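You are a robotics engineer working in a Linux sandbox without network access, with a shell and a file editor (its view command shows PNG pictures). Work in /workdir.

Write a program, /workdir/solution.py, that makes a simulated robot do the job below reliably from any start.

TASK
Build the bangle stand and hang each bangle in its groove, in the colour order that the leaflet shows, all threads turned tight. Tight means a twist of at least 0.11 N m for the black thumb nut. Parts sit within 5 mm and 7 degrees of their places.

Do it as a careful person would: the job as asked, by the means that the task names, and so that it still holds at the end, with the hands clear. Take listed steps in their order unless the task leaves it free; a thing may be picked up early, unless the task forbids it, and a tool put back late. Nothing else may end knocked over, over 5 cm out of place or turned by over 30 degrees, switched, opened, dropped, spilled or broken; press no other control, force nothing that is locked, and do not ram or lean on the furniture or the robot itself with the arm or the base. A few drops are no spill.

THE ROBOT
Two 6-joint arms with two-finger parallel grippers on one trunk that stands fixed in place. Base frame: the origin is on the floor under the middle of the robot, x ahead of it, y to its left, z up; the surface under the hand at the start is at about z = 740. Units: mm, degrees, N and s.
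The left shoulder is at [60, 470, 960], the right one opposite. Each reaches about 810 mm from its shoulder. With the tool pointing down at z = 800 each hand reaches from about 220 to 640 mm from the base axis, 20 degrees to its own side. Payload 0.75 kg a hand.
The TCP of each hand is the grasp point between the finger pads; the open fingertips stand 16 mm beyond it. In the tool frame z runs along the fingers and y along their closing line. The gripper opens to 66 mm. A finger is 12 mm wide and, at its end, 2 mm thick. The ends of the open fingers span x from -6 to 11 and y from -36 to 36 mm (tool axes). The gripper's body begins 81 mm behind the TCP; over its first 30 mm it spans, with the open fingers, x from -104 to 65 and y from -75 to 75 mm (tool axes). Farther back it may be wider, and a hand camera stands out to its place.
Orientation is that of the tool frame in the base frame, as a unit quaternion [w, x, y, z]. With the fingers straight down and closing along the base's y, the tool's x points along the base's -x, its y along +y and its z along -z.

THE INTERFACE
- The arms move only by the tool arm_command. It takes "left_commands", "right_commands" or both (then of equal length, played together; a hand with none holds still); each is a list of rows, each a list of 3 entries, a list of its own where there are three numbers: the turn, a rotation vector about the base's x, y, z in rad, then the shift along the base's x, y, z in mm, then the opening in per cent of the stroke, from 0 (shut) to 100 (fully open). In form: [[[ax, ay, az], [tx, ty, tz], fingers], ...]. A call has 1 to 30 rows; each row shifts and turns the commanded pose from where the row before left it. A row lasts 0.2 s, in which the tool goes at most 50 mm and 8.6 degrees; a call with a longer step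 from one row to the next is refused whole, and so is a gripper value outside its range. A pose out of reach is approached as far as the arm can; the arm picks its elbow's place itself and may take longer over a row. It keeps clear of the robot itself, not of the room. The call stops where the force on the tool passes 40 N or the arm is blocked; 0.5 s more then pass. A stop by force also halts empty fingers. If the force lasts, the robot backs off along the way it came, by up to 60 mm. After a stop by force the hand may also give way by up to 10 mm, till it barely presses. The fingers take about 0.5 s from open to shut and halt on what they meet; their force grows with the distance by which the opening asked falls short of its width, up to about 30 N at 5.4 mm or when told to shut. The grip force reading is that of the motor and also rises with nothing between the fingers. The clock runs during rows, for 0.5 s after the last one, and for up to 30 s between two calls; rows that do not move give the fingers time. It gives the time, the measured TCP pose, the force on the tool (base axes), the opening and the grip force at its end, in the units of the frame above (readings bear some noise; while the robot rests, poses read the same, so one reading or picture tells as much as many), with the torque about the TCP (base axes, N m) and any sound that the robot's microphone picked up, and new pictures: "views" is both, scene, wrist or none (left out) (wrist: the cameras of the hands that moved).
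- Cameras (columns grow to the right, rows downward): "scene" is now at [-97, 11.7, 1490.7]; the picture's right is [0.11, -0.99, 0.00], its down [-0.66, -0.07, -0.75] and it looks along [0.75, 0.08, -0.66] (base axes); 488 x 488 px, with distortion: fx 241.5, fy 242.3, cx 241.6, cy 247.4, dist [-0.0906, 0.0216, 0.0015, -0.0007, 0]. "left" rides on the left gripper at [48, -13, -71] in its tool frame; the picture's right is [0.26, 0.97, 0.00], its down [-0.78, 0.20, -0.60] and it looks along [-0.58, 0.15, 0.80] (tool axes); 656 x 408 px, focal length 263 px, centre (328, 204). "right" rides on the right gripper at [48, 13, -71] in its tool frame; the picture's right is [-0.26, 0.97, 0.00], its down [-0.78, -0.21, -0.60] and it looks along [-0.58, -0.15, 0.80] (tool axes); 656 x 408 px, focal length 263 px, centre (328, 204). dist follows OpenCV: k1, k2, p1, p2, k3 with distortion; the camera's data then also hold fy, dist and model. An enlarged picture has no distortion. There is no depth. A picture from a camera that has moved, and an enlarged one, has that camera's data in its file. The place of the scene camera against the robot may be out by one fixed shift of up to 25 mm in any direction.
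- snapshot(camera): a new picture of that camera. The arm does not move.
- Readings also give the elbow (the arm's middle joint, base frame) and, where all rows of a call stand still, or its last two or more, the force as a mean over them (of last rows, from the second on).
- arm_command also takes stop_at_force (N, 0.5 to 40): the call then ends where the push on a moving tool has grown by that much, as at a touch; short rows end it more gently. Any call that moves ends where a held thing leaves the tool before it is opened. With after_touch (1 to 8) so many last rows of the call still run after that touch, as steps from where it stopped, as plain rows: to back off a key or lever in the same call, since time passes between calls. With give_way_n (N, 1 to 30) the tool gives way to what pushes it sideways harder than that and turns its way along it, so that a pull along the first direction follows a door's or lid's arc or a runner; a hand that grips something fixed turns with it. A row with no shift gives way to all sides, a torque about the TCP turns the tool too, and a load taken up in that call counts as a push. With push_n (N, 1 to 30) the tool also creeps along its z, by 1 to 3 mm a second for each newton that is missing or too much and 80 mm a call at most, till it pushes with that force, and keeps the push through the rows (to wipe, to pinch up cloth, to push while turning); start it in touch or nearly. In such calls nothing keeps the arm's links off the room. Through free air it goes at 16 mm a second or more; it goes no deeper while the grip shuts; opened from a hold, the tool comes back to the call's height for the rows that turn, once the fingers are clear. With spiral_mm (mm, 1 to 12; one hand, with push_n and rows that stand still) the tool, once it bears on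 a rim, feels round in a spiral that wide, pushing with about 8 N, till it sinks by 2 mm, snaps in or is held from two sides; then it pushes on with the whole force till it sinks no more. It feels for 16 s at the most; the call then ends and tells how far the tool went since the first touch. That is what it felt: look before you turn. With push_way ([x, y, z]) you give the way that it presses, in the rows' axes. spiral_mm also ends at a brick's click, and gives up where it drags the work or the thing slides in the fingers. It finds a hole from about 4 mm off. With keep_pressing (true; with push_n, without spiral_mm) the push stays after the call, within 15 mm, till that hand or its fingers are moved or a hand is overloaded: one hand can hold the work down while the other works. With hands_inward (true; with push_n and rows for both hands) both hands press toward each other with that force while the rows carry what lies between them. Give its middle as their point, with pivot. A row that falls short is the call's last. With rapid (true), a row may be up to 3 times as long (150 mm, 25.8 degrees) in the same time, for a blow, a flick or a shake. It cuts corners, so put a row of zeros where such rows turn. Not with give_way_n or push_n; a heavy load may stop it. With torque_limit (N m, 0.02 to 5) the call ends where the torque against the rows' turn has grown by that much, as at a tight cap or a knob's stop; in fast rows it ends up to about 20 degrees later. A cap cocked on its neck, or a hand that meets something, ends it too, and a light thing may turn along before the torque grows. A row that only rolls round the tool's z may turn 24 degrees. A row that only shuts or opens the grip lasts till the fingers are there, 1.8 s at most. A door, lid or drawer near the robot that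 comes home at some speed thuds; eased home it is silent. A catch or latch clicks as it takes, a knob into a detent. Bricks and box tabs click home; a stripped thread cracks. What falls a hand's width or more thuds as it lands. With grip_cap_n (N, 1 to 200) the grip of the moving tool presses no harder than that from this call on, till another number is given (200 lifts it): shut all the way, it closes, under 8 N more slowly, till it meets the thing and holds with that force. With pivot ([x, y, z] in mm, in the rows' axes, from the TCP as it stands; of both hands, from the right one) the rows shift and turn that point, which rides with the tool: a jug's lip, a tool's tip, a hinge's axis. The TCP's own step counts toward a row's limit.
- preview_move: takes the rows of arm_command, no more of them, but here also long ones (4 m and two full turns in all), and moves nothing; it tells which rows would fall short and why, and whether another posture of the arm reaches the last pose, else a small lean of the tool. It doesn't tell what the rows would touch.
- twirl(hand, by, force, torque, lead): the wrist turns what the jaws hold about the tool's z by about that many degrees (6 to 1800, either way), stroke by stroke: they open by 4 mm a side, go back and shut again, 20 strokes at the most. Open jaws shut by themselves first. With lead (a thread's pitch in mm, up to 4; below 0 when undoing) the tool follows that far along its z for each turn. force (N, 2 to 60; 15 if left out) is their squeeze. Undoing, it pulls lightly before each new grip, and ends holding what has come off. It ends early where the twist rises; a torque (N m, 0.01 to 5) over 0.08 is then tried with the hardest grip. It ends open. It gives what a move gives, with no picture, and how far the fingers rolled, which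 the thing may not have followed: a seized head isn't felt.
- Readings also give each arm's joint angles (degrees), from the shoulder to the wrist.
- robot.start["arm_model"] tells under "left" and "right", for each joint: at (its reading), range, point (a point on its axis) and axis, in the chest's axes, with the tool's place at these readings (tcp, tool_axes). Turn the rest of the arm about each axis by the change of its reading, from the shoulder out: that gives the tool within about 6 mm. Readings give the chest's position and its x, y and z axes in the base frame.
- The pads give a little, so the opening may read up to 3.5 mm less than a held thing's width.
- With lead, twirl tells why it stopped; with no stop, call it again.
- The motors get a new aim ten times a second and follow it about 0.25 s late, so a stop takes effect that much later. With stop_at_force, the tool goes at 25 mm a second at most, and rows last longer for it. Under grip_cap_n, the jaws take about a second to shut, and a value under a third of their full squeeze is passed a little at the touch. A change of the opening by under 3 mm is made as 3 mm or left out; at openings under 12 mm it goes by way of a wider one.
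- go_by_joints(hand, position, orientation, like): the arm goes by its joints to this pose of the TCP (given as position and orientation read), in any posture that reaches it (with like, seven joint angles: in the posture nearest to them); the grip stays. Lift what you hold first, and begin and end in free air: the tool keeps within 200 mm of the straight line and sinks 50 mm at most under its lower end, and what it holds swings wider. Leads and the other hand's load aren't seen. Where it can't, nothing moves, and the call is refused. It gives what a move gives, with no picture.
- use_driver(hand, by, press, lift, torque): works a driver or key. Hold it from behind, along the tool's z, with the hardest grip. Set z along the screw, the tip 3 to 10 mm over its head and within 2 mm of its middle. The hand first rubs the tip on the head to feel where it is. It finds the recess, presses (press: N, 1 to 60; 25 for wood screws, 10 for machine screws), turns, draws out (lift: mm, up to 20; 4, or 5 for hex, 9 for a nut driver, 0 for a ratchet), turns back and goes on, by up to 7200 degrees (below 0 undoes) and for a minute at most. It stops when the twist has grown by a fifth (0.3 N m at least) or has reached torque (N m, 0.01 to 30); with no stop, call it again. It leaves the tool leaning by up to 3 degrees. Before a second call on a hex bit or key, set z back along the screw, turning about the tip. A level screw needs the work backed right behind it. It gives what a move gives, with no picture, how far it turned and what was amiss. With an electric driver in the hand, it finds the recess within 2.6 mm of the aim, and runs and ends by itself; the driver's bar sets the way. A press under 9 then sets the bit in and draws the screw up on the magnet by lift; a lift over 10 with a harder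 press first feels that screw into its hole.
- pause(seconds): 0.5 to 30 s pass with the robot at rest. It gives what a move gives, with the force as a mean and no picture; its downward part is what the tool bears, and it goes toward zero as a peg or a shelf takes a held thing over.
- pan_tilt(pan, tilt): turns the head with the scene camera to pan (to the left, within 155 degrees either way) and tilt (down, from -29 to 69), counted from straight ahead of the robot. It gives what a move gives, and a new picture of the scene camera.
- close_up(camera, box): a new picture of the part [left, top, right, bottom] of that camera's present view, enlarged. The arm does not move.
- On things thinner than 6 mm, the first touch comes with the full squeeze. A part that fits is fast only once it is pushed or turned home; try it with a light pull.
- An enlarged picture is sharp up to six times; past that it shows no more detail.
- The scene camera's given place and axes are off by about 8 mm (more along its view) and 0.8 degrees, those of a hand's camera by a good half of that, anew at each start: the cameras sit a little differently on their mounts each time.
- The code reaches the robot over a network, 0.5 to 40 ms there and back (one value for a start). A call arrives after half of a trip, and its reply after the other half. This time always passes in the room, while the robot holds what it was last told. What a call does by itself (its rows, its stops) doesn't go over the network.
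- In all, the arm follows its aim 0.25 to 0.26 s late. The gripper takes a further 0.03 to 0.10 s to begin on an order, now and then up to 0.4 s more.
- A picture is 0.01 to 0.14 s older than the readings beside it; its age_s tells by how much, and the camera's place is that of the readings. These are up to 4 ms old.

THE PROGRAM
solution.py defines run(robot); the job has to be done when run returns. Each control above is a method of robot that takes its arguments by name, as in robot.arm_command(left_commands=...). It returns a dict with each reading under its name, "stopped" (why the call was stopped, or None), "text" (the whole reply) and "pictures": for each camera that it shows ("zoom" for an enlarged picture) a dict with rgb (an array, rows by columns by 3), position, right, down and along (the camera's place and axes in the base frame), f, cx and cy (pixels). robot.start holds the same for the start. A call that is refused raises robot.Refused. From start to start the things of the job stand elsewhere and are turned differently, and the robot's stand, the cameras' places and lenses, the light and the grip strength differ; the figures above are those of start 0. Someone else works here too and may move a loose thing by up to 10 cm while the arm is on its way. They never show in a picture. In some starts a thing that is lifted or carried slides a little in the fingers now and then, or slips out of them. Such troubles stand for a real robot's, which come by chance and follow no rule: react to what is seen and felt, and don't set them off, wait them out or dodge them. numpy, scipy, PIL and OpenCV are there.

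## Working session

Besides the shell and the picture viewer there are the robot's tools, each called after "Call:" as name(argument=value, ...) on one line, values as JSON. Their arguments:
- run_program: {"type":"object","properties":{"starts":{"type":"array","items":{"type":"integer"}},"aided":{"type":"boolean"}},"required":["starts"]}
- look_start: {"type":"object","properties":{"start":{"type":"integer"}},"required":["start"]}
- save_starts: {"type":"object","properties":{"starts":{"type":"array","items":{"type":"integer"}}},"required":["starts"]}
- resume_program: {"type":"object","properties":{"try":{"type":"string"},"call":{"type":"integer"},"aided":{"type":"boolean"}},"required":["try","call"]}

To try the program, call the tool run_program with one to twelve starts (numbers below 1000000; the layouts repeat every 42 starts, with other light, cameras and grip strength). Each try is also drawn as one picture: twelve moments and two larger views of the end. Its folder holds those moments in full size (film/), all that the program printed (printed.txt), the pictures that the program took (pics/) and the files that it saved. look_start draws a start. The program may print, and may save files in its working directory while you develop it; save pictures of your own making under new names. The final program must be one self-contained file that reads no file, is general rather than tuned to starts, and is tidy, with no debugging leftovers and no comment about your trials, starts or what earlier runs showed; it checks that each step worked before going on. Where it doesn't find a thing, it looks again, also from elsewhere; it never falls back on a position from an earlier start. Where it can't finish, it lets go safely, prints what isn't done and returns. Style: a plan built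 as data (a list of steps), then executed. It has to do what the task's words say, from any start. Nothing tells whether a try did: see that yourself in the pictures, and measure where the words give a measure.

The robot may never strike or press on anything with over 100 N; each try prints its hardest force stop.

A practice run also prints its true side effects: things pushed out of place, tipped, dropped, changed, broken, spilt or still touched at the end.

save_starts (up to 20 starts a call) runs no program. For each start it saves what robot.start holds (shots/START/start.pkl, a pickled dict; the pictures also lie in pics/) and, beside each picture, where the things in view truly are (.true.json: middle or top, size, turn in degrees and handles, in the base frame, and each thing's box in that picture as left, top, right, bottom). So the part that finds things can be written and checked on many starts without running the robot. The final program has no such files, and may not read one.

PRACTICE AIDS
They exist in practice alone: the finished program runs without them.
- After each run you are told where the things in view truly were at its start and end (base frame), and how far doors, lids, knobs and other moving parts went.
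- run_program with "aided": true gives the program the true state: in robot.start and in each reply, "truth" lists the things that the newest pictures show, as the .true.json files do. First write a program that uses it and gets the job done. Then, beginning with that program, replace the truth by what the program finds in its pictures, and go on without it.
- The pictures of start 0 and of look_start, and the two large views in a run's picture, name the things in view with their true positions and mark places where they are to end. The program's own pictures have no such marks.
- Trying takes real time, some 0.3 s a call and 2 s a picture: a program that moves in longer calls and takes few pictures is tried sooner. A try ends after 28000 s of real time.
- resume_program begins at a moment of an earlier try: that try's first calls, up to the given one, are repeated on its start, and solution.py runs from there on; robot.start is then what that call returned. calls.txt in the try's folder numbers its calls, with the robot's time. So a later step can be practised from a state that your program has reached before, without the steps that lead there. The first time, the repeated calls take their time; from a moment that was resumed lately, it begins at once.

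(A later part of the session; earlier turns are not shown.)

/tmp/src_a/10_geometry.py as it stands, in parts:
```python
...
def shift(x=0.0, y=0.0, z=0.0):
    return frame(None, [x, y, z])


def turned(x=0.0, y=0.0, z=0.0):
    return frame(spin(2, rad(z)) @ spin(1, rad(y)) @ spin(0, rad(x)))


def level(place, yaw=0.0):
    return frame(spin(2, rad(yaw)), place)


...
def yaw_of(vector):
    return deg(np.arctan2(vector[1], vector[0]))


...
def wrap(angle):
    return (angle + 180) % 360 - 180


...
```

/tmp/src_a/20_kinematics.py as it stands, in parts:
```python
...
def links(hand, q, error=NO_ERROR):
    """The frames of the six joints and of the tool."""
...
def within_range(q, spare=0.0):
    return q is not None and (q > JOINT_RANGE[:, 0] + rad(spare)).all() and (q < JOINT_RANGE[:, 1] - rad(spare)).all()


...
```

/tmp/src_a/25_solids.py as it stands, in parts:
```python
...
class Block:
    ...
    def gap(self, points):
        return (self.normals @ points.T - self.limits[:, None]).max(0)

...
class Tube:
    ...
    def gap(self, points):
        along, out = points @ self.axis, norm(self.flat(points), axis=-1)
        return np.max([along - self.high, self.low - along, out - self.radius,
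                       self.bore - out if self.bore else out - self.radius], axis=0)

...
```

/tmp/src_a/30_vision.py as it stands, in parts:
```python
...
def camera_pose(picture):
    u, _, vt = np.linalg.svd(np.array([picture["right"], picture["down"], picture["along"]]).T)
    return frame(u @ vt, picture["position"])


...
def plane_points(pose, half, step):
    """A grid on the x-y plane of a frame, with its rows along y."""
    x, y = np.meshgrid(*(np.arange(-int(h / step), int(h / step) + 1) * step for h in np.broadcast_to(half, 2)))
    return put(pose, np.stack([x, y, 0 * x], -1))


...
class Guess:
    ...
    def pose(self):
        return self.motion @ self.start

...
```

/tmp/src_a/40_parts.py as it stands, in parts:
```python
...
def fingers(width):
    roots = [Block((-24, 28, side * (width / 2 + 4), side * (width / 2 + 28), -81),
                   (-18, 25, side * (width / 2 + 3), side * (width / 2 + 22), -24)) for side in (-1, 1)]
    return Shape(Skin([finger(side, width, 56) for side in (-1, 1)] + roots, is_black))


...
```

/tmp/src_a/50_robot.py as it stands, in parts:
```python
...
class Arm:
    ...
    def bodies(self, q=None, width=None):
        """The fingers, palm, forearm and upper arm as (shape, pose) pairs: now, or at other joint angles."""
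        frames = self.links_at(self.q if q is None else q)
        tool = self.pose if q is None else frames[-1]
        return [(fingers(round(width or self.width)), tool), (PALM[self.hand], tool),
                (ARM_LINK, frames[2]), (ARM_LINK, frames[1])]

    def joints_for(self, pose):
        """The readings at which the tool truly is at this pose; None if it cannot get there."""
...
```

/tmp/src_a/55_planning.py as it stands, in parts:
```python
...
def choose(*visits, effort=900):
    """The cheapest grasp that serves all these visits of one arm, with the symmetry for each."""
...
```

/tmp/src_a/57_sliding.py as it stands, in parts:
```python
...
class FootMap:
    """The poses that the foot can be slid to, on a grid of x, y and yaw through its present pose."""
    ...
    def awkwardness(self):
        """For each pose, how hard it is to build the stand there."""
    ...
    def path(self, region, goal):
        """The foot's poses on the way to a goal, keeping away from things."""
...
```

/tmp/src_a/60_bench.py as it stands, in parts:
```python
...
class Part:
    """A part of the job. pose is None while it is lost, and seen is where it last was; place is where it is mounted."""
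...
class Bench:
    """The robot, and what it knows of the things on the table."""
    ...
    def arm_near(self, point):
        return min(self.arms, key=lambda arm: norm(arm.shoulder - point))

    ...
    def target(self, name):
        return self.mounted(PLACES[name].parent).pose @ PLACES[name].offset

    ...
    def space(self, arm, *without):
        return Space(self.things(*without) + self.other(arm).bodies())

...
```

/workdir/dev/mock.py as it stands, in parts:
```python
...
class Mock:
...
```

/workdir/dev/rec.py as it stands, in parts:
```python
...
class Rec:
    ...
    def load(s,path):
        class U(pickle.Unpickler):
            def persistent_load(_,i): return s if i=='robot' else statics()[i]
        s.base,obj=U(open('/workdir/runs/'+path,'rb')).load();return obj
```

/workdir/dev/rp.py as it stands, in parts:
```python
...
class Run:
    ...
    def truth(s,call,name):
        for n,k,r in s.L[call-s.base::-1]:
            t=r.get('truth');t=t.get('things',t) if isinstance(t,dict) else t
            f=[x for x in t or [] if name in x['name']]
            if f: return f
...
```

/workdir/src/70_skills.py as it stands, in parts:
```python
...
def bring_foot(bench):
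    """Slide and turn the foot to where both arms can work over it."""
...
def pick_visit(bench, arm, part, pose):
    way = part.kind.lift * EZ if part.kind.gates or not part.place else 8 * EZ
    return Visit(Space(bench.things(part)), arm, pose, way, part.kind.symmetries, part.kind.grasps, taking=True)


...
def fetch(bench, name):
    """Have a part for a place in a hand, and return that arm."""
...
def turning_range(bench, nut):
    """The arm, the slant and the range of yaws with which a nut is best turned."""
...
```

```bash
cd /workdir; cat dev/mock.py dev/t_mock.py dev/data.py; cat src/20_kinematics.py | head -70
```

```text
"dev: a kinematic stand-in for the robot, with a ray-cast renderer"
from lib import *
import lib,time,json,pickle
COL={'red':(190,40,40),'orange':(225,110,25),'yellow':(215,180,30),'green':(60,140,55),'teal':(30,135,135),'blue':(45,85,190),'purple':(120,55,160),'pink':(225,110,160),'white':(225,225,222),'black':(32,32,34)}
WOOD=(200,155,105)
def colour_of(skin,name):
    m=skin.material
    if 'bangle' in name: return COL[name.split()[0]]
    return {is_wood:WOOD,is_black:(34,34,36),is_steel:(170,172,176),is_cream:(225,215,190),is_velvet:(84,72,92)}[m]
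LIGHT=unit([-.35,.3,.9])
def hit(solid,o,d):
    if isinstance(solid,Block):
        dn=d@solid.normals.T;dn=np.where(np.abs(dn)<1e-9,1e-9,dn);t=(solid.limits-solid.normals@o)/dn
        e=np.where(dn<0,t,-1e9);k=e.argmax(1);t0=e.max(1);t1=np.where(dn>0,t,1e9).min(1)
        return np.where((t1>t0)&(t0>1),t0,np.inf),solid.normals[k]
    ax=solid.axis;of,df=solid.flat(o),solid.flat(d);a=np.maximum((df**2).sum(1),1e-12);b=df@of;da=d@ax;da=np.where(np.abs(da)<1e-9,1e-9,da);oa=o@ax
    T=np.full(len(d),np.inf);N=np.zeros_like(d)
    for r,sg in((solid.radius,-1),(solid.bore,1)):
        if r:
            disc=b*b-a*(of@of-r*r);t=(-b+sg*np.sqrt(np.maximum(disc,0)))/a;z=oa+t*da
            ok=(disc>0)&(z>solid.low)&(z<solid.high)&(t>1)&(t<T);T[ok]=t[ok];N[ok]=-sg*(of+df[ok]*t[ok,None])/r
    for z,sg in((solid.low,-1),(solid.high,1)):
        t=(z-oa)/da;rr=norm(of+df*t[:,None],axis=1);ok=(rr<solid.radius)&(rr>=solid.bore)&(t>1)&(t<T);T[ok]=t[ok];N[ok]=sg*ax
    return T,N
class Body:
    def __init__(s,name,pose): s.name,s.pose,s.kind,s.shape,s.on=name,pose,KINDS[name],KINDS[name].shape,None;s.turns=0.
class Hand:
    def __init__(s,hand,rng):
        s.hand=hand;s.err=rng.normal(size=25)*ERROR_SD*.7;s.err[14:19]*=.6;s.err[6:9]=np.clip(s.err[6:9],-12,12);s.err[11:14]*=.3
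        s.mount=frame(np.array([[.26*-SIDE[hand],.97,0],[-.78,.2*-SIDE[hand],-.6],[-.58,.15*-SIDE[hand],.8]]).T,[47.8,12.8*SIDE[hand],-70.7])
        u,_,v=np.linalg.svd(s.mount[:3,:3]);s.mount[:3,:3]=u@v
        s.q=solve_joints(hand,tool_pose([360,100,1030] if hand=='left' else [390,-270,1010]));s.cmd=links(hand,s.q+SAG*gravity_torque(hand,s.q))[-1]
        s.width=66.;s.load=None;s.mz=0.;s.inside=None;s.stick=STICK*rng.uniform(.85,1.15,6);s.rel=None
    def tool(s,q=None): return true_links(s.hand,s.q if q is None else q,s.err)[-1]
    def ik(s,T):
        r=links(s.hand,s.q)[-1];q=s.q
        for _ in range(4):
            r=r@inv(s.tool(q))@T;q2=solve_joints(s.hand,r)
            if q2 is None: return q
            q=q2
        return q
class Refused(Exception): pass
class Mock:
    Refused=Refused
    def __init__(s,seed,trouble=0.,verbose=False):
        s.rng=rng=np.random.default_rng(seed);s.seed=seed;s.t=0;s.calls=0;s.pics=0;s.notes=[];s.trouble=trouble;s.verbose=verbose;s.mock_time=0;s.step=''
        T=truth(seed);get=lambda n:[t for t in T if t['name']==n]
        f=get('bangle stand foot')[0];s.foot=Body('foot',level([*f['centre'][:2],FOOT_TOP],f['yaw']+90));s.bodies=[s.foot]
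        tr=[]
        for n,off in(('tall post',-102),('red bangle',-11)):
            t=get(n)[0];tr.append(level([*t['centre'][:2],TRAY_FLOOR],t['yaw']+90)@shift(off))
        s.trays=L,R=tr;s.edge=30+50*round((json.load(open('/workdir/dev/edges.json'))[str(seed%42)]-27)/50)
        for n,sl in zip(('short','tall','middling'),POST_SLOTS): s.bodies.append(Body(n+' post',L@sl))
        for n in('long','short'):
            for t in get(n+' velvet roll'): s.bodies.append(Body(n+' roll',level(t['centre'],t['yaw']+90)))
        for c,sl in zip('purple green red black blue yellow white teal pink orange'.split(),RACK_SLOTS): s.bodies.append(Body(c+' bangle',R@sl@turned(x=3)))
        s.bodies.append(Body('sign',R@SIGN_SLOTS[0]))
        s.leaf=level([R[0,3]+225+rng.uniform(0,30),R[1,3]+rng.uniform(20,90),TABLE],rng.uniform(0,12))
        s.fix=[(TRAY,L),(POST_HOLDER,L),(TRAY,R),(RACK,R),(SIGN_HOLDER,R),(LEAFLET,s.leaf)]
        for i in range(3): b=Body('nut',None);s.drop(b,R[:3,3],175,[0]*2+[1]);s.bodies.append(b)
        s.hands={h:Hand(h,rng) for h in SIDE}
        s.head=frame(np.array([[.11,-.99,0],[-.66,-.07,-.75],[.75,.08,-.66]]).T,[-97,11.7,1490.7]);u,_,v=np.linalg.svd(s.head[:3,:3]);s.head[:3,:3]=u@v
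        s.head_told=frame(None,rng.normal(size=3)*5)@turn_about(s.head[:3,3],rad(rng.normal(size=3)*.4))@s.head
        s.cache=None;s.start=s.reply();s.start['pictures']={c:s.picture(c) for c in('scene','left','right')};s.moved=False
    def ground(s,p):
        for sh,P in s.fix+[(FOOT,s.foot.pose)]:
            if sh in(TRAY,FOOT) and (np.abs(put(inv(P),p)[:2])<sh.corners[2,:2]).all(): return P[2,3]
        return TABLE
    def drop(s,b,near,r,rests):
        sp=Space(s.fix+[(o.shape,o.pose) for o in s.bodies if o is not b])
        for i in range(3000):
            p=near+np.r_[s.rng.uniform(-1,1,2)*(r+i/20),0];p[2]=s.ground(p);rest_=b.kind.rests[min(s.rng.choice(rests),len(b.kind.rests)-1)][0]
            P=level(p,s.rng.uniform(0,360))@shift(*-put(rest_,b.shape.middle)[:2])@rest_;c=put(P,b.shape.corners)
            if c[:,0].min()>s.edge+10 and c[:,1].min()>-500 and norm((p-SHOULDER['right' if p[1]<0 else 'left'])[:2])<660 and sp.gap(b.shape,shift(z=9)@P)>8 and all(s.ground(x)<=p[2] for x in c[::4]): break
        b.pose,b.on=P,None;s.cache=None
    def note(s,t):
        t=f'[{s.step}] {t}'
        if t not in s.notes[-3:]:
            s.notes.append(t)
            if s.verbose: print('   MOCK',round(s.t),t)
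    def arm_bodies(s,h):
        fr=true_links(h.hand,h.q,h.err);return [(fingers(round(h.width)),fr[-1]),(PALM[h.hand],fr[-1]),(ARM_LINK,fr[2]),(ARM_LINK,fr[1])]
    def picture(s,cam,box_=None):
        t0=time.process_time();s.pics+=1
        if cam=='scene': P=s.head;told=s.head_told;W,H,f=488,488,241.5
        else:
            h=s.hands[cam];P=h.tool()@h.mount@frame(rot(h.err[19:22]),h.err[22:25]);told=links(cam,h.q)[-1]@h.mount;W,H,f=656,408,263.
        cx,cy=W/2,H/2
        if box_:
            l,t,r,b=box_;assert 0<=l<r<=W+1e-6 and 0<=t<b<=H+1e-6,box_
            z=W/(r-l);f*=z;cx=(cx-l)*z;cy=(cy-t)*z
        u,v=np.meshgrid(np.arange(W)+.5,np.arange(H)+.5);d=np.stack([(u-cx)/f,(v-cy)/f,np.ones_like(u)],-1)@P[:3,:3].T;o=P[:3,3]
        T=np.where(d[...,2]<-1e-3,(TABLE-o[2])/np.minimum(d[...,2],-1e-3),1e5);X=o+d*T[...,None]
        img=np.where((X[...,:1]>s.edge),np.array([205.,205,203]),np.array([45.,45,48]));img[X[...,0]>s.edge+800]=170
        items=[(b.name,b.shape,b.pose) for b in s.bodies]+[('',sh,p) for sh,p in s.fix if sh is not RACK]
        for n,h in s.hands.items(): items+=[('',sh,p) for sh,p in s.arm_bodies(h)[:1 if n==cam else 4]]
        for name,sh,pose in items:
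            C=inv(P)@pose;oo=put(inv(pose),o)
            for sk in sh.skins or [Skin(sh.hull,None)]:
                for so in sk.solids:
                    c=put(C,so.corners)
                    if c[:,2].max()<5: continue
                    if c[:,2].min()<5: x0,y0,x1,y1=0,0,W,H
                    else:
                        px=c[:,:2]/c[:,2:]*f+[cx,cy];x0,y0=np.clip(px.min(0)-3,0,[W,H]).astype(int);x1,y1=np.clip(px.max(0)+3,0,[W,H]).astype(int)
                    if x1<=x0 or y1<=y0: continue
                    sl=np.s_[y0:y1,x0:x1];dd=d[sl].reshape(-1,3)@pose[:3,:3];t,n=hit(so,oo,dd);ok=t<T[sl].ravel()
                    if not ok.any(): continue
                    p=oo+dd[ok]*t[ok,None];n=n[ok]
                    if sh is TRAY: col=np.where(((np.abs(p[:,:2])-TRAY_HALF).max(1)>-5)[:,None],WOOD,(92,94,102)).astype(float)
                    elif sh is LEAFLET: col=np.where((p[:,2:]<3),60.,np.where(((p[:,1:2]//9+p[:,2:]//11)%3==0)&(np.abs(p[:,1:2])<200)&(p[:,2:]>25),190,290.))*np.ones(3)
                    else: col=np.tile(colour_of(sk,name),(len(p),1)).astype(float)
                    if sh is FOOT:
                        for x in HOLE_X.values(): col[(np.abs(p[:,:2]-[x,0]).max(1)<8.8)&(p[:,2]>-.1)]*=.3
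                        col[(np.abs(p[:,0]-SLOT_X)<2.6)&(np.abs(p[:,1])<34)&(p[:,2]>-.1)]*=.25
                    if 'roll' in name and sk.material is is_wood: col[np.abs(p[:,:2]).max(1)<5.8]*=.3
                    col*=(.62+.42*np.clip(n@pose[:3,:3].T@LIGHT,0,1))[:,None]
                    m=ok.reshape(y1-y0,x1-x0);img[sl][m]=col;T[sl][m]=t[ok]
        img=cv2.GaussianBlur(img.astype(np.float32),(0,0),.7)+s.rng.standard_normal(img.shape,np.float32)*2
        s.mock_time+=time.process_time()-t0
        return dict(rgb=np.clip(img,0,255).astype(np.uint8),position=told[:3,3],right=told[:3,0],down=told[:3,1],along=told[:3,2],f=f,cx=cx,cy=cy)
    def snapshot(s,camera): s.calls+=1;return {'pictures':{camera:s.picture(camera)}}
    def close_up(s,camera,box): s.calls+=1;return {'pictures':{'zoom':s.picture(camera,box)}}
    def reply(s,stopped=None):
        r={'stopped':stopped,'t':s.t,'pictures':{},'text':''}
        for n,h in s.hands.items():
            T=links(n,h.q)[-1];x,y,z,w=Rotation.from_matrix(T[:3,:3]).as_quat()
            r.update({n+'_position':T[:3,3].round(1),n+'_orientation':np.round([w,x,y,z],3),n+'_width':round(h.width-(.8 if h.load else 0),1),n+'_moment':[0,0,h.mz+s.rng.normal()*.03],n+'_contact_force':[0,0,0],n+'_joint angles':np.insert(deg(h.q).round(1),2,0)})
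        return r
    def sockets(s,b):
        out=[]
        for n,pl in PLACES.items():
            if pl.part.split()[-1]==b.name.split()[-1] and b.kind.gates:
                par=s.foot if pl.parent=='foot' else next((o for o in s.bodies if o.on==pl.parent),None)
                if par: out.append((n,par.pose@pl.offset))
        return out
    def constrain(s,h):
        b=h.load;T=h.tool();P=T@h.rel
        if b is s.foot:
            G=level(P[:3,3]*[1,1,0]+[0,0,FOOT_TOP],yaw_of(P[:3,0]));dist,ang=apart(b.pose,G);k=np.hypot(dist/13,ang/5.5)
            if k>1: b.pose=blend(b.pose,G,1-1/k);s.cache=None
            g=Space(s.fix+[(o.shape,o.pose) for o in s.bodies if o is not b and not o.on]).gap(FOOT,shift(z=2)@b.pose)
            if g<-1: s.note('foot rubs %d'%g)
            h.q=h.ik(b.pose@inv(h.rel));return
        if b.name=='nut' and b.on and h.turning:
            return
        for n,S in s.sockets(b):
            tip=b.shape.corners[:,2].min();l=put(inv(S),P[:3,3]);lt=put(inv(S),P[:3,3]+tip*np.sign(P[2,2])*P[:3,2]);lat=norm(lt[:2])
            if lat>14 or l[2]>b.kind.gates[0]+1: continue
            floor=b.kind.stop
            if h.inside is None or h.inside[0]!=n: h.inside=[n,0]
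            for i,(g,cap) in enumerate(zip(b.kind.gates,(2.4,1.5) if 'roll' in b.name else (1.2,))):
                if l[2]>g: h.inside[1]=min(h.inside[1],i);break
                if h.inside[1]<=i:
                    if lat<cap and apart(likest(b.kind,P,S),S)[1]<6: h.inside[1]=i+1
                    else: floor=g;break
            fix=np.r_[-lt[:2]*(h.inside[1]>0)*max(0,1-(2 if 'roll' in b.name and h.inside[1]==1 else .2)/max(lat,1e-6)),max(0,floor-l[2])]
            if norm(fix)>0: h.q=h.ik(frame(None,S[:3,:3]@fix)@T)
            break
        else:
            h.inside=None;low=put(P,b.shape.corners)[:,2].min()-s.ground(P[:3,3])
            if low<-3: h.q=h.ik(shift(z=-low-3)@T)
        b.pose=h.tool()@h.rel
    def close(s,h):
        T=h.tool();best=None
        for b in s.bodies:
            if b is s.foot:
                l=put(inv(b.pose)@T,[PAD_X,0,16])
                for x,w in((-96.1,47.8),(112.1,15.8)):
                    if abs(l[0]-x)<7 and abs(l[1])<7 and l[2]<-2: best=(0,b,w,put(inv(T)@b.pose,[x,0,0])[1])
                continue
            if norm(put(b.pose,b.shape.middle)-T[:3,3])>130: continue
            g=np.stack(np.meshgrid(np.arange(-2.3,8,2.5),np.arange(-h.width/2,h.width/2,.2),np.arange(6,15.1,1.5)),-1).reshape(-1,3);l=put(inv(b.pose)@T,g)
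            ins=np.min([so.gap(l) for so in b.shape.solids],axis=0)<0
            if ins.sum()>20 and (best is None or -ins.sum()<best[0]): best=(-ins.sum(),b,np.ptp(g[ins,1])+.2,(g[ins,1].max()+g[ins,1].min())/2)
        if not best: h.width=0.;s.note('closed on nothing');return
        _,b,h.width,off=best;h.load=b;h.turning=b.name=='nut' and bool(b.on) and h.rapid;s.cache=None
        if abs(off)>3.5: s.note(f'{b.name} off centre by {off:.0f}')
        if h.turning: h.yaw=yaw_of(T[:3,1]);return
        h.rel=shift(y=-off)@inv(T)@b.pose
        if b is not s.foot:
            h.inside=[b.on,9] if b.on else None;b.on=None
            k=np.abs(h.rel[1,:3]).argmax()
            if b.name!='nut' and np.abs(h.rel[1,k])>.85:
                h.rel=turn_about(np.array([PAD_X,0,11]),np.cross(h.rel[:3,k],EY*np.sign(h.rel[1,k])))@h.rel;h.width=min(h.width,{'sign':4,'post':16,'roll':32,'bangle':12}[b.name.split()[-1]])
    def release(s,h):
        b,h.load=h.load,None;s.cache=None
        if b is s.foot or h.turning: return
        P=b.pose
        for n,S in s.sockets(b):
            l=put(inv(S),P[:3,3])
            if norm(l[:2])<4 and l[2]<b.kind.gates[-1]-1:
                b.on=n;b.pose=S@shift(z=b.kind.stop)@(turned(*s.rng.uniform(-1,1,3)) if 'post' in n else IDENTITY);b.turns=0.
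                if b.name=='nut' and P[2,2]<0: s.note('nut upside down')
                return
        if 'bangle' in b.name:
            for r in s.bodies:
                l=put(inv(r.pose),P[:3,3])
                if r.on and 'roll' in r.name and norm(l[[0,2]])<16 and abs(l[1])<r.shape.corners[:,1].max():
                    b.pose=r.pose@shift(0,l[1],-12.5)@turned(z=s.rng.normal());b.on=b.name;return
        low=put(P,b.shape.corners)[:,2].min()-s.ground(P[:3,3])
        if low>6: s.note(f'{b.name} dropped');s.drop(b,P[:3,3],40,[1])
        else: b.pose=shift(z=-low)@P;s.note(f'{b.name} put down')
    def arm_command(s,left_commands=None,right_commands=None,rapid=False,grip_cap_n=None):
        t0=time.process_time();s.calls+=1;stopped=None
        n,rows=('left',left_commands) if left_commands else ('right',right_commands);h=s.hands[n];h.rapid=rapid;json.dumps(rows)
        k=3 if rapid else 1
        if not 1<=len(rows)<=30 or any(norm(r[1])>50*k or deg(norm(r[0]))>8.6*k or not 0<=r[2]<=100 for r in rows): raise Refused('bad rows')
        for r in rows:
            s.t+=.2;before=h.tool();h.cmd=frame(rot(r[0])@h.cmd[:3,:3],h.cmd[:3,3]+r[1]);q=solve_joints(n,h.cmd)
            if q is None: s.note('command out of reach');q=h.q
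            else:
                if np.abs(q-h.q).max()>rad(50): s.note('joint jump %s'%deg(q-h.q).round())
                if not within_range(q,-2): s.note('joint limit %s'%deg(q).round())
                lag=q-SAG*gravity_torque(n,h.q)-h.q;st=h.stick*s.rng.uniform(.9,1.1,6);h.q=h.q+np.where(np.abs(lag)>st,lag-np.sign(lag)*st,0)
            h.mz=.04*np.sign(-r[0][2]) if abs(r[0][2])>.05 else h.mz
            if h.load:
                s.constrain(h);b=h.load
                if h.turning:
                    T=h.tool();y=yaw_of(T[:3,1]);dy=wrap(h.yaw-y)/360;h.yaw=y;new=min(6.2,b.turns+dy)
                    if new==6.2 and dy>0: h.mz=.24
                    b.pose=shift(z=-(new-b.turns)*6/6.2)@b.pose;b.turns=new
                    l=put(inv(b.pose)@T,[PAD_X,0,16])
                    if l[2]>3 or l[2]<-8 or norm(l[:2])>7: s.note('nut grip off %s'%l.round())
                elif b is not s.foot and norm(r[1])>20 and not h.inside:
                    u=s.rng.random()
                    if u<s.trouble*.03: h.rel=turn_about(np.array([0,0,10.]),rad(s.rng.normal()*5)*EY)@shift(s.rng.normal(),0,abs(s.rng.normal()))@h.rel;s.note(b.name+' slid')
                    elif u<s.trouble*.036 and b.name!='sign':
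                        s.note(b.name+' slipped');s.drop(b,b.pose[:3,3],40,[1]);h.load=None;h.width=0.;h.cmd=links(n,h.q)[-1];stopped='the held thing left the tool';break
            elif norm(r[1])>30 and s.rng.random()<s.trouble*.05 and not s.moved:
                c=[b for b in s.bodies if b.name.split()[-1] in('roll','nut') and not b.on and 110<norm(b.pose[:3,3]-h.tool()[:3,3])<170]
                if c and 'put' in s.step: s.note(c[0].name+' moved');s.drop(c[0],c[0].pose[:3,3],70,[0]);s.moved=True
            want=r[2]*.66
            if want>h.width+.5:
                if h.load: s.release(h)
                h.width=want
            elif want<h.width and not h.load:
                if want==0: s.close(h);s.t+=.4
                else: h.width=want
            s.check(h)
        s.t+=.5;s.mock_time+=time.process_time()-t0
        return s.reply(stopped)
    def check(s,h):
        if s.cache is None or s.cache[0] is not h:
            s.cache=h,Space(s.fix+[(b.shape,b.pose) for b in s.bodies if b is not h.load]+s.arm_bodies(s.hands['left' if h.hand=='right' else 'right']))
        bodies=list(zip(('fingers','palm','forearm'),s.arm_bodies(h)))
        if h.load and h.load is not s.foot and not h.inside and not h.turning: bodies.append((h.load.name,(h.load.shape,h.load.pose)))
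        for n,(sh,P) in bodies:
            if n=='fingers' and 'foot' in s.step and put(P,[0,0,16])[2]<770: continue
            if n not in('fingers','palm','forearm') and put(P,sh.corners)[:,2].min()<775: continue
            g=s.cache[1].gap(sh,P)
            if g<-.7:
                who=[b.name for b in s.bodies if b is not h.load and Space([(b.shape,b.pose)]).gap(sh,P)<-.7]
                s.note(f'{h.hand} {n} hits {who}'+(' DEEP' if g<-3 else ''))
    def verdict(s):
        bad=[]
        for n,pl in PLACES.items():
            b=next((b for b in s.bodies if b.on==n),None);par=s.foot if pl.parent=='foot' else next((o for o in s.bodies if o.on==pl.parent),None)
            if not b or not par or b.name!=pl.part or apart(likest(b.kind,b.pose,par.pose@pl.offset),par.pose@pl.offset)[0]>4 or (b.name=='nut' and b.turns<6.2): bad.append(n)
        return bad
import os;os.environ['OMP_NUM_THREADS']=os.environ['OPENBLAS_NUM_THREADS']='1'
from mock import *
import sys,traceback
cv2.setNumThreads(1)
V='-v' in sys.argv;TR=float(os.environ.get('TR',0));STOP=os.environ.get('STOP')
for seed in [int(a) for a in sys.argv[1:] if a.isdigit()]:
    m=Mock(seed,TR,V);b=Bench(m);t0=time.process_time();ok=True
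    try:
        for st in PLAN+[LAST_STEP]:
            m.step=st.title.replace('put the ','put ').replace(' in its place','');t,c,p,mt=m.t,time.process_time(),m.pics,m.mock_time
            ok=carry_out(b,st,Refused)
            if V: print(f'{m.step}: {m.t-t:.0f}s cpu {time.process_time()-c-(m.mock_time-mt):.1f} pics {m.pics-p}',flush=True)
            if not ok or (STOP and STOP in st.title): break
    except Exception: traceback.print_exc();ok=False
    F=m.foot.pose;bad=m.verdict()
    print(seed,'OK' if not bad else 'BAD '+m.step+' %d'%len(bad),f'foot {F[:2,3].round()} {yaw_of(F[:3,0]):.0f} edge {m.edge:.0f} t {m.t:.0f} cpu {time.process_time()-t0-m.mock_time:.0f} calls {m.calls} pics {m.pics}',flush=True)
    if not V:
        for n in m.notes[:12]: print('    ',n)
    if not ok: cv2.imwrite(f'/tmp/fail{seed}.png',m.picture('scene',[120,150,400,430])['rgb'][...,::-1])
"dev: survey views, with the head's pose aligned to the true foot"
from lib import *
import pickle,os
def tpose(t):
    return level(t['centre'],t.get('turn',t.get('yaw',0)))
def load(s):
    if os.path.exists(f'/workdir/runs/026_start{s}/survey.pkl'):
        sc,keep,_,white,_=pickle.load(open(f'/workdir/runs/026_start{s}/survey.pkl','rb'));pics=dict(zip(['all','foot','left','right'],keep))
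    else:
        L=pickle.load(open(f'/workdir/runs/006_start{s}/log.pkl','rb'));pics={n:p for n,p,_ in L};sc=pics.pop('scene');white=white_point(sc['rgb'])
    pose=camera_pose(sc);V={n:View(p,pose,white) for n,p in pics.items()}
    T=truth(s);f=[t for t in T if 'foot' in t['name']][0]
    F=level([*f['centre'][:2],FOOT_TOP],f['yaw']+90);v=V['foot']
    p=slide_onto(FOOT,F,v,60);p=Guess(FOOT,p,spread([1,1,4],20)).fit([v],reaches=(24,12,6)).pose;fit=Guess(FOOT,p,spread([1,1,4],20)).fit([v],reaches=(8,4,3,3))
    for v in V.values(): v.pose=F@inv(fit.pose)@pose
    return V,T,F
SETS=[42,43,44,45,4,7,10,14,17,18,21,24,29,36]
# -------------------------------------------------------------- kinematics

SIDE = {"left": -1.0, "right": 1.0}
SHOULDER = {"left": np.array([60.0, 470.0, 960.0]), "right": np.array([60.0, -470.0, 960.0])}
ELBOW, FOREARM, HAND = np.array([59.6, 0.0, 300.0]), 300.0, 199.7
JOINT_RANGE = rad([[-170, 170], [-100, 67], [24, 165], [-170, 170], [8, 120], [-170, 170]])
LINK_MASSES = [(1, 0.8, [20, 0, 210]), (2, 0.32, [0, 0, 105]), (3, 0.41, [0, 0, 50]),
               (4, 0.12, [0, 0, 45]), (5, 0.75, [-8, 0, 0])]

# Errors of an arm: joint zeros, base shift, base tilt, link lengths, sag per N m, camera mount.
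ERROR_SD = np.r_[rad([1.5, 1.5, 2, 3, 2, 3]), [15, 15, 8], rad([0.8, 0.8]), [4, 4, 2],
                 rad([0.05, 0.15, 0.3, 0.4, 0.2]), rad([0.4, 0.4, 0.4]), [3, 3, 5]]
NO_ERROR = np.zeros(len(ERROR_SD))


def links(hand, q, error=NO_ERROR):
    """The frames of the six joints and of the tool."""
    side = SIDE[hand]
    steps = [(2, side, [0, 0, 0]), (1, 1, [0, 0, 0]), (1, 1, ELBOW + error[11] * EZ),
             (2, side, [0, 0, 200 + error[12]]), (1, 1, [0, 0, 100]), (2, side, [0, 0, 104.7 + error[13]])]
    pose = frame(spin(0, error[9]) @ spin(1, error[10]), SHOULDER[hand] + error[6:9])
    out = []
    for angle, (axis, sign, offset) in zip(q, steps):
        pose = pose @ frame(spin(axis, sign * angle), offset)
        out.append(pose)
    return out + [pose @ shift(z=95)]


def joint_axes(hand, frames):
    side = SIDE[hand]
    axes = [f[:3, i] * s for f, i, s in zip(frames, [2, 1, 1, 2, 1, 2], [side, 1, 1, side, 1, side])]
    return np.array(axes), np.array([f[:3, 3] for f in frames[:6]])


def gravity_torque(hand, q):
    frames = links(hand, q)
    axes, points = joint_axes(hand, frames)
    torque = np.zeros(6)
    for link, mass, centre in LINK_MASSES:
        arms = put(frames[link], centre) - points[:link + 1]
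        torque[:link + 1] += (axes[:link + 1] * np.cross(arms, -9.81e-3 * mass * EZ)).sum(1)
    return torque


def true_links(hand, q, error):
    return links(hand, q + error[:6] + np.r_[0, error[14:19]] * gravity_torque(hand, q), error)


def within_range(q, spare=0.0):
    return q is not None and (q > JOINT_RANGE[:, 0] + rad(spare)).all() and (q < JOINT_RANGE[:, 1] - rad(spare)).all()


def solve_joints(hand, pose):
    """Joint angles, elbow up, for a tool pose as the motors read it; None if it is too far."""
    side, upper = SIDE[hand], norm(ELBOW)
    wrist = pose[:3, 3] - HAND * pose[:3, 2] - SHOULDER[hand]
    cosine = (wrist @ wrist - upper ** 2 - FOREARM ** 2) / (2 * upper * FOREARM)
    if abs(cosine) >= 1:
        return None
    bend, kink = np.arccos(cosine), np.arctan2(ELBOW[0], ELBOW[2])
    waist = np.arctan2(wrist[1], wrist[0])
    shoulder = (np.arctan2(norm(wrist[:2]), wrist[2]) - kink
                - np.arctan2(FOREARM * np.sin(bend), upper + FOREARM * cosine))
    rest = (spin(2, waist) @ spin(1, shoulder + bend + kink)).T @ pose[:3, :3]
    return np.array([side * waist, shoulder, bend + kink, side * np.arctan2(rest[1, 2], rest[0, 2]),
                     np.arccos(np.clip(rest[2, 2], -1, 1)), side * np.arctan2(rest[2, 1], -rest[2, 0])])
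```

```bash
cd /workdir/dev; pkill -f t_mock.py; cat > t_lay.py <<'E'
from mock import *
E=json.load(open('edges.json'))
print([t['name'] for t in truth(6)])
for s in range(42):
    T=truth(s);get=lambda n:[t for t in T if t['name']==n]
    e=30+50*round((E[str(s)]-27)/50)
    if e<330: continue
    m=Mock.__new__(Mock)
    tr=[]
    for n,off in(('tall post',-102),('red bangle',-11)):
        t=get(n)[0];tr.append(level([*t['centre'][:2],TRAY_FLOOR],t['yaw']+90)@shift(off))
    out=f"{s} e{e} L{tr[0][:2,3].round()} {yaw_of(tr[0][:3,0]):.0f} R{tr[1][:2,3].round()} {yaw_of(tr[1][:3,0]):.0f} | "
    for n in('long','short'):
        for t in get(n+' velvet roll'):
            v=np.array(t['centre'])-SHOULDER['left'];out+=f"d{norm(v[:2]):.0f} a{abs(wrap(2*(t['yaw']-yaw_of(v))))/2:.0f} z{t['centre'][2]:.0f}; "
    for t in T:
        if 'nut' in t['name']: out+=f" nut {put(inv(tr[1]),t['centre']).round()} d{norm((np.array(t['centre'])-SHOULDER['right'])[:2]):.0f}"
    print(out)
E
python t_lay.py
```

```text
['bangle stand foot', 'price sign', 'short post', 'long velvet roll', 'red bangle', 'orange bangle', 'yellow bangle', 'green bangle', 'middling post', 'long velvet roll', 'teal bangle', 'blue bangle', 'purple bangle', 'pink bangle', 'tall post', 'short velvet roll']
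6 e380 L[580. 268.] 1 R[ 592. -315.] 0 | d500 a51 z764; d526 a67 z764; d613 a50 z764; 
7 e330 L[521. 385.] -7 R[ 526. -221.] 9 | d373 a86 z764; d434 a87 z764; d509 a72 z764; 
11 e330 L[547. 328.] -8 R[ 555. -256.] -3 | d415 a78 z764; d474 a81 z764; d554 a86 z764; 
12 e330 L[542. 366.] 3 R[ 542. -215.] 0 | d406 a81 z764; d482 a64 z764; d540 a80 z764; 
14 e330 L[529. 273.] -2 R[ 511. -286.] -2 | d419 a51 z764; d477 a68 z764; d508 a76 z764; 
15 e330 L[520. 254.] 3 R[ 564. -314.] -3 | d440 a30 z764; d480 a60 z764; d535 a63 z764; 
22 e330 L[551. 301.] 6 R[ 540. -252.] 1 | d461 a61 z764; d489 a63 z764; d546 a66 z764; 
27 e330 L[567. 261.] 2 R[ 533. -305.] 3 | d451 a83 z764; d517 a64 z764; d574 a67 z764; 
29 e330 L[530. 309.] 2 R[ 552. -280.] 5 | d408 a64 z764; d465 a68 z764; d538 a62 z764; 
31 e330 L[558. 371.] -3 R[ 537. -230.] 1 | d373 a79 z760; d474 a81 z764; d537 a90 z764; 
35 e330 L[541. 392.] -8 R[ 538. -210.] 1 | d344 a85 z760; d470 a81 z764; d516 a89 z764; 
36 e330 L[531. 219.] -13 R[ 527. -362.] 7 | d442 a72 z764; d501 a74 z764; d593 a49 z764; 
```

View /workdir/runs/029_start90/survey.jpg

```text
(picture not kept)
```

```bash
cd /workdir/dev; cat > t_plan.py <<'E'
"dev: planning only, with true poses"
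import os;os.environ['OMP_NUM_THREADS']=os.environ['OPENBLAS_NUM_THREADS']='1'
from mock import *
import sys
cv2.setNumThreads(1)
def bench_of(seed):
    m=Mock(seed);b=Bench(m);b.fixtures=m.fix;b.edge=shift(m.edge,0,TABLE);b.foot.pose,b.foot.place=m.foot.pose,'foot'
    for o in m.bodies[1:]:
        p=Part(o.name,o.pose[:3,3]);p.pose=o.pose;b.parts.append(p)
    for a in b.arms: a.error=m.hands[a.hand].err.copy();a.q=a.end=a.joints_for(PARK[a.hand]);a.reading=links(a.hand,a.q)[-1]
    return m,b
def fake_slide(bench,arm,grasp,path):
    bench.foot.pose=path[-1];LOG.append(f"{arm.hand[0]}{'FB'[int(grasp.pose[0,3]>0)]}>{path[-1][:2,3].round().astype(int).tolist()}{yaw_of(path[-1][:3,0]):.0f}")
def fake_take(bench,part,choice):
    choice.arm.load,choice.arm.grasp,choice.arm.held=part,choice.grasp,inv(choice.grasp.pose);LOG.append(f"{choice.arm.hand[0]}{choice.cost:.0f}")
def fake_down(bench,arm,pose=None): arm.load.pose=pose;arm.load=None;LOG.append('down')
lib.slide_foot=fake_slide;lib.take=fake_take;lib.put_down=fake_down;Bench.locate_foot=lambda s,e=None:None
LOG=[]
def dry(b):
    bad=0
    for name in PLACES:
        LOG.append('|'+name.split()[0][:3]+name.split()[-1][0].upper())
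        try: arm=fetch(b,name);p=arm.load;arm.load=None
        except Trouble as t:
            LOG.append('FAIL('+str(t)[-14:]+')');bad+=1;p=next(p for p in b.parts if p.name==PLACES[name].part and not p.place)
        p.pose,p.place=b.target(name),name
        if p.name=='nut':
            try: r=turning_range(b,p);LOG.append(f"t{r[0].hand[0]}{r[1]}/{np.ptp(r[2]):.0f}")
            except Trouble: LOG.append('NOTURN');bad+=1
    return bad
if __name__=='__main__':
  for seed in [int(a) for a in sys.argv[1:] if a.isdigit()]:
    t=time.process_time();m,b=bench_of(seed);LOG.clear();F=b.foot.pose;LOG.append(f"{F[:2,3].round().astype(int).tolist()}{yaw_of(F[:3,0]):.0f}")
    if '-b' in sys.argv:
        fm=FootMap(b);v=fm.awkwardness();g=np.unravel_index(v.argmin(),v.shape);LOG.append(f"best{(fm.origin+np.array(g)*fm.STEP).round().tolist()} {v.min():.1f}")
    bring_foot(b);t1=time.process_time()-t;bad=dry(b)
    print(seed,f'e{m.edge:.0f}','BAD' if bad else 'ok',f'cpu {t1:.0f}+{time.process_time()-t-t1:.0f}',' '.join(LOG).replace(' |','|'),flush=True)
E
(timeout 550 python t_plan.py -b 6 7 11 12 14 15 > /tmp/p1.txt 2>&1 &  timeout 550 python t_plan.py -b 22 27 29 31 35 36 > /tmp/p2.txt 2>&1; wait); cat /tmp/p1.txt /tmp/p2.txt | cut -c1-600
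```

```text
6 e380 BAD cpu 3+8 [598, -60]2 best[478.0, -50.0, 77.0] 79.2 rF>[508, -50]-73 lF>[478, -50]-103|sigS FAIL( where it lies)|shoP l3|midP l4|talP l5 down FAIL( where it lies)|lowR l2|midR l5|topR l4 down l4 down l3 down l4 down FAIL(l to its place)|lowN r5 tl18/60|midN r7 tr6/90|topN FAIL( where it lies) tr0/300|oraB FAIL( where it lies)|yelB r2|bluB FAIL( where it lies)|purB r0|whiB r0|blaB r0|redB FAIL( where it lies)|greB r1|teaB r9 down FAIL( where it lies)|pinB r0
7 e330 BAD cpu 4+3 [595, 85]-106 best[405.0, 25.0, -271.0] 43.0 lF>[485, 145]179 lB>[405, 25]89|sigS r4|shoP l3|midP l2|talP l1|lowR l2|midR l2|topR l0|lowN r2 tr0/300|midN r5 tl0/300|topN FAIL( where it lies) tl0/300|oraB r0|yelB r0|bluB r0|purB r1|whiB r0|blaB r3|redB r0|greB r0|teaB r0|pinB r1
11 e330 ok cpu 2+3 [560, -19]-12 best[410.0, -9.0, 93.0] 22.1 rF>[410, 51]86|sigS r3|shoP l2|midP l2|talP l1|lowR l2|midR l2|topR l0|lowN r1 tr0/300|midN r8 tl0/300|topN r11 tl0/300|oraB r0|yelB r0|bluB r0|purB r1|whiB r0|blaB r3|redB r0|greB r0|teaB r0|pinB r1
12 e330 BAD cpu 3+6 [550, 16]175 best[450.0, 66.0, 62.0] 49.7 lB>[500, 56]100 rF>[450, 66]63|sigS r2|shoP l2|midP l2|talP l1|lowR l2|midR l2|topR FAIL( where it lies)|lowN r2 tr6/150|midN r4 tl6/150|topN FAIL( where it lies) tl6/150|oraB r0|yelB r0|bluB r0|purB r0|whiB r1|blaB r2|redB r0|greB r0|teaB r0|pinB r0
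14 e330 BAD cpu 2+4 [553, -17]82 best[403.0, -27.0, 90.0] 13.3 rF>[403, -27]90|sigS r0|shoP l2|midP l2|talP l1|lowR l2 down l3 down l3 down l3 down FAIL(l to its place)|midR l2|topR l0|lowN r0 tr0/300|midN r2 tr6/180|topN r5 tl0/300|oraB r0|yelB r0|bluB r0|purB r0|whiB r0|blaB r1|redB r0|greB r0|teaB r0|pinB r0
15 e330 BAD cpu 3+70 [551, -56]20 best[451.0, -66.0, 185.0] 27.0 rF>[481, -36]118 lB>[451, -66]-175|sigS FAIL( where it lies)|shoP l7 down r6 down r6 down r6 down FAIL(t to its place)|midP l2|talP l1|lowR l0 down l5 down l5 down l5 down FAIL(l to its place)|midR l3|topR l2|lowN r5 tr12/45|midN r4 tr0/300|topN FAIL( where it lies) tr0/300|oraB r2|yelB r12 down FAIL( where it lies)|bluB r1|purB FAIL( where it lies)|whiB r0|blaB r0|redB r0|greB r7 down FAIL( where it lies)|teaB r0|pinB r9 down FAIL( where it lies)
22 e330 BAD cpu 2+20 [552, -26]172 best[452.0, -46.0, 187.0] 49.9 lB>[452, -46]-173|sigS FAIL( where it lies)|shoP l3|midP l2|talP l1|lowR l3|midR l2|topR l1|lowN r4 tr18/45|midN r5 tr0/300|topN r5 tr0/300|oraB FAIL( where it lies)|yelB r8 down FAIL( where it lies)|bluB r4|purB r8 down FAIL( where it lies)|whiB r0|blaB r0|redB r1|greB r8 down FAIL( where it lies)|teaB r0|pinB r8 down FAIL( where it lies)
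27 e330 BAD cpu 3+12 [545, -28]-21 best[405.0, -8.0, 92.0] 36.7 rF>[475, -8]-36 lF>[495, -8]-96 rB>[455, -48]-171|sigS FAIL( where it lies)|shoP l4|midP l2|talP l2|lowR l5|midR l3|topR l2|lowN r4 NOTURN|midN r2 tr6/180|topN FAIL( where it lies) tr0/300|oraB r4|yelB FAIL( where it lies)|bluB r1|purB r8 down FAIL( where it lies)|whiB r0|blaB r0|redB r1|greB r8 down FAIL( where it lies)|teaB r0|pinB r11 down FAIL( where it lies)
29 e330 BAD cpu 4+4 [570, 82]-2 best[410.0, -28.0, 88.0] 17.1 lF>[470, 32]13 rF>[410, -28]88|sigS r4|shoP l3|midP l2|talP l1|lowR l0 down FAIL( where it lies)|midR l2|topR l1|lowN r0 tr0/300|midN r9 tr6/120|topN r12 tl0/300|oraB r0|yelB r0|bluB r0|purB r0|whiB r0|blaB r1|redB r0|greB r0|teaB r0|pinB r0
31 e330 BAD cpu 3+3 [548, 73]-5 best[418.0, 23.0, 85.0] 44.3 lF>[428, 93]78|sigS r7|shoP l2|midP l2|talP l1|lowR l2|midR l2|topR l0|lowN r2 tl0/300|midN r8 tl0/300|topN FAIL( where it lies) tl0/300|oraB r0|yelB r0|bluB r0|purB r2|whiB r1|blaB FAIL( where it lies)|redB r0|greB r0|teaB r0|pinB r2
35 e330 ok cpu 3+2 [558, 53]11 best[408.0, 43.0, 86.0] 42.4 lF>[408, 53]86|sigS r4|shoP l2|midP l2|talP l1|lowR l2|midR l2|topR l0|lowN r3 tr0/300|midN r4 tl0/300|topN r4 tl0/300|oraB r0|yelB r0|bluB r0|purB r1|whiB r0|blaB r3|redB r0|greB r0|teaB r0|pinB r1
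36 e330 BAD cpu 2+2 [552, -110]-12 best[412.0, -40.0, 86.0] 13.7 rF>[412, -40]86|sigS r1|shoP l3|midP l2|talP l2|lowR FAIL( where it lies)|midR l2|topR l1|lowN r2 tr0/300|midN r2 tr0/300|topN r9 tl0/300|oraB r0|yelB r0|bluB r0|purB r0|whiB r0|blaB r0|redB r0|greB r0|teaB r0|pinB r0
```

```bash
cd /workdir/dev; cat > t_why.py <<'E'
from t_plan import *
from collections import Counter
def why(space,arm,tools,opening):
    for n,shape,least in(('palm',PALM[arm.hand],5),('fing',fingers(opening),1.2)):
        g=min(space.gap(shape,t) for t in tools)
        if g<least: return n
    J=[arm.joints_for(t) for t in tools[:3]]
    if not all(within_range(q,6) for q in J): return 'joint'
    if not all(space.gap(*arm.bodies(q)[2])>15 for q in J): return 'fore'
    if np.ptp(J,axis=0).max()>rad(60): return 'flip'
    return 'OK'
for seed in [int(a) for a in sys.argv[1:] if a.isdigit()]:
    m,b=bench_of(seed);R=m.trays[1]
    for p in list(b.parts):
        if 'post' in p.name or p.name=='sign': b.parts.remove(p)
    b.foot.pose=level([410,20,764],90)
    for p in b.parts:
        if p.name=='nut' or 'roll' in p.name:
            arm=b.arm_near(p.pose[:3,3]);v=pick_visit(b,arm,p,p.pose);c=choose(v)
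            if c.cost<6: continue
            v=pick_visit(b,arm,p,p.pose);C=Counter();rng=np.random.default_rng(0);idx=np.argwhere(v.cost<np.inf);rng.shuffle(idx)
            for g,s in idx[:300]:
                t=v.tools[g,s];tools=[t,shift(*v.way)@t,t@shift(z=-STANDOFF),t@shift(z=-STANDOFF/2)];C[why(v.space,arm,tools,v.grasps[g].opening)]+=1
            print(seed,p.name,round(c.cost,1),put(inv(R if p.name=='nut' else m.trays[0]),p.pose[:3,3]).round(),'up',p.pose[2,2].round(1),'d',round(norm((p.pose[:3,3]-arm.shoulder)[:2])),len(idx),dict(C))
E
python t_why.py 6 7 11 12 14 15 22 27 29 31 35 36; sed -n 1,200p ../src/25_solids.py | grep -n "class \|def " | head -40
```

```text
6 nut inf [91. 14.  9.] up 1.0 d 656 360 {'palm': 291, 'joint': 9}
7 nut inf [108.  26.   9.] up 1.0 d 652 380 {'palm': 290, 'joint': 10}
11 nut inf [-139.  151.    3.] up 0.0 d 517 732 {'palm': 264, 'fing': 36}
12 short roll inf [60. 64. 16.] up 1.0 d 549 35 {'fing': 35}
12 nut inf [-135.  139.    1.] up 1.0 d 508 1004 {'palm': 200, 'fing': 100}
15 nut inf [ 86. 106.  11.] up 0.0 d 645 390 {'palm': 300}
31 nut inf [-110.  170.    1.] up 1.0 d 554 840 {'palm': 204, 'fing': 96}
10:def edge_rows(points, along, outward, kind):
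16:def stations(start, end, step):
21:def facing_edges(rows, eye):
30:def slab(start, way, limit):
37:def convex_mask(pixels, size):
42:class Block:
47:    def __init__(self, bottom, top, step=3.0, open_ends=()):
57:    def rows(self):
68:    def points(self):
77:    def edges(self, eye):
80:    def hides(self, points, ends, grow=-0.15):
84:    def gap(self, points):
87:    def mask(self, project, size):
91:def box(length, width, low, high, step=3.0, x=0.0, y=0.0):
96:class Tube:
99:    def __init__(self, radius, low, high, bore=0.0, axis=2, step=3.0, rims=(-1, 1)):
110:    def spokes(self, step):
114:    def flat(self, vectors):
117:    def edges(self, eye):
127:    def hides(self, points, ends, grow=-0.15):
139:    def gap(self, points):
144:    def mask(self, project, size):
153:def hole_lips(centre, width, step=3.0):
167:class Shape:
170:    def __init__(self, *skins, hull=None):
179:    def points(self):
182:    def edges(self, skin, eye):
192:    def hides(self, points, ends, grow=-0.15):
195:    def gap(self, points):
199:def mask_of(solids, pose, project, size):
```

```bash
cd /workdir/dev; cat lib.py | head -40; ls ../shots | tr '\n' ' '; cat > t_nuts.py <<'E'
from mock import *
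ims=[]
for s in range(42):
    st=pickle.load(open(f'/workdir/shots/{s}/start.pkl','rb'));p=st['pictures']['scene'];T=truth(s)
    t=[t for t in T if t['name']=='red bangle'][0];R=level([*t['centre'][:2],TRAY_FLOOR],t['yaw']+90)@shift(-11)
    pts=plane_points(R@turned(z=-90)@turned(x=180),250,2.2);loc=put(inv(camera_pose(p)),pts);fl=loc[...,:2]/loc[...,2:];r2=(fl**2).sum(-1,keepdims=True);k=p['dist']
    px=p['f']*fl*(1+k[0]*r2+k[1]*r2**2)+[p['cx']-.5,p['cy']-.5];im=cv2.remap(p['rgb'],px[...,0].astype(np.float32),px[...,1].astype(np.float32),cv2.INTER_CUBIC)[...,::-1].copy()
    cv2.putText(im,str(s),(3,16),0,.6,(0,0,255),2);ims.append(im)
cv2.imwrite('/tmp/nuts.jpg',np.vstack([np.hstack(ims[i:i+7]) for i in range(0,42,7)]),[1,90])
E
python t_nuts.py
```

```text
"dev: the library as a module"
import glob
import os
for _f in sorted(glob.glob('/workdir/src/*.py')):
  if os.path.basename(_f)<os.environ.get('UPTO','99'): exec(compile(open(_f).read(),_f,'exec'))
np.set_printoptions(precision=2,suppress=True,linewidth=170)
def draw(view,items=(),fit=None,sc=1,others=()):
    im=cv2.resize(np.clip(view.image,0,255).astype(np.uint8)[...,::-1],None,fx=sc,fy=sc,interpolation=cv2.INTER_CUBIC)
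    def dot(u,c):
        u=(u+.5)*sc-.5
        if np.abs(u).max()<5000: cv2.circle(im,(int(round(u[0]*8)),int(round(u[1]*8))),5,c,-1,cv2.LINE_AA,3)
    for shape,pose in items:
        for sk in shape.skins:
            for r in visible_edges(shape,sk,pose,view,others,0): dot(view.project(put(pose,r[:3])),(0,0,255))
        if not shape.skins:
            for p in shape.points: dot(view.project(put(pose,p)),(255,0,0))
    return im
def montage(ims,n,out='/tmp/m.png',sc=1):
    H=max(i.shape[0] for i in ims);W=max(i.shape[1] for i in ims);o=np.zeros(((len(ims)+n-1)//n*H,n*W,3),np.uint8)
    for k,i in enumerate(ims): o[k//n*H:k//n*H+i.shape[0],k%n*W:k%n*W+i.shape[1]]=i
    cv2.imwrite(out,o if sc==1 else cv2.resize(o,None,fx=sc,fy=sc,interpolation=cv2.INTER_AREA))
def grid(view,pose,half,step,tick=5,gain=1.):
    c,ok=view.plan(pose,half,step);im=np.ascontiguousarray(np.clip(c*ok[...,None]*gain,0,255).astype(np.uint8)[...,::-1])
    ov=im.copy()
    for x in np.arange(-(half[0]//tick)*tick,half[0],tick):
        u=int(round((x+half[0])/step));cv2.line(ov,(u,0),(u,im.shape[0]),(0,255,0) if x else (0,0,255),1)
        if x%(2*tick)==0:cv2.putText(im,'%d'%x,(u+1,10),0,.35,(255,255,255),1)
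    for y in np.arange(-(half[1]//tick)*tick,half[1],tick):
        u=int(round((y+half[1])/step));cv2.line(ov,(0,u),(im.shape[1],u),(0,255,0) if y else (0,0,255),1)
        if y%(2*tick)==0:cv2.putText(im,'%d'%y,(0,u-1),0,.35,(255,255,255),1)
    return cv2.addWeighted(im,.75,ov,.25,0)
def tri(*pairs):
    A=np.zeros((3,3));b=np.zeros(3)
    for v,u in pairs:
        d=unit(v.rays(u));P=np.eye(3)-np.outer(d,d);A+=P;b+=P@v.eye
    return np.linalg.solve(A,b)
def truth(s):
    import json
    return json.load(open(glob.glob(f'/workdir/shots/{s%42}/pics/*scene*.true.json')[0]))['things']
0 1 10 11 12 13 14 15 16 17 18 19 2 20 21 22 23 24 25 26 27 28 29 3 30 31 32 33 34 35 36 37 38 39 4 40 41 42 43 44 45 5 6 7 8 9 
```

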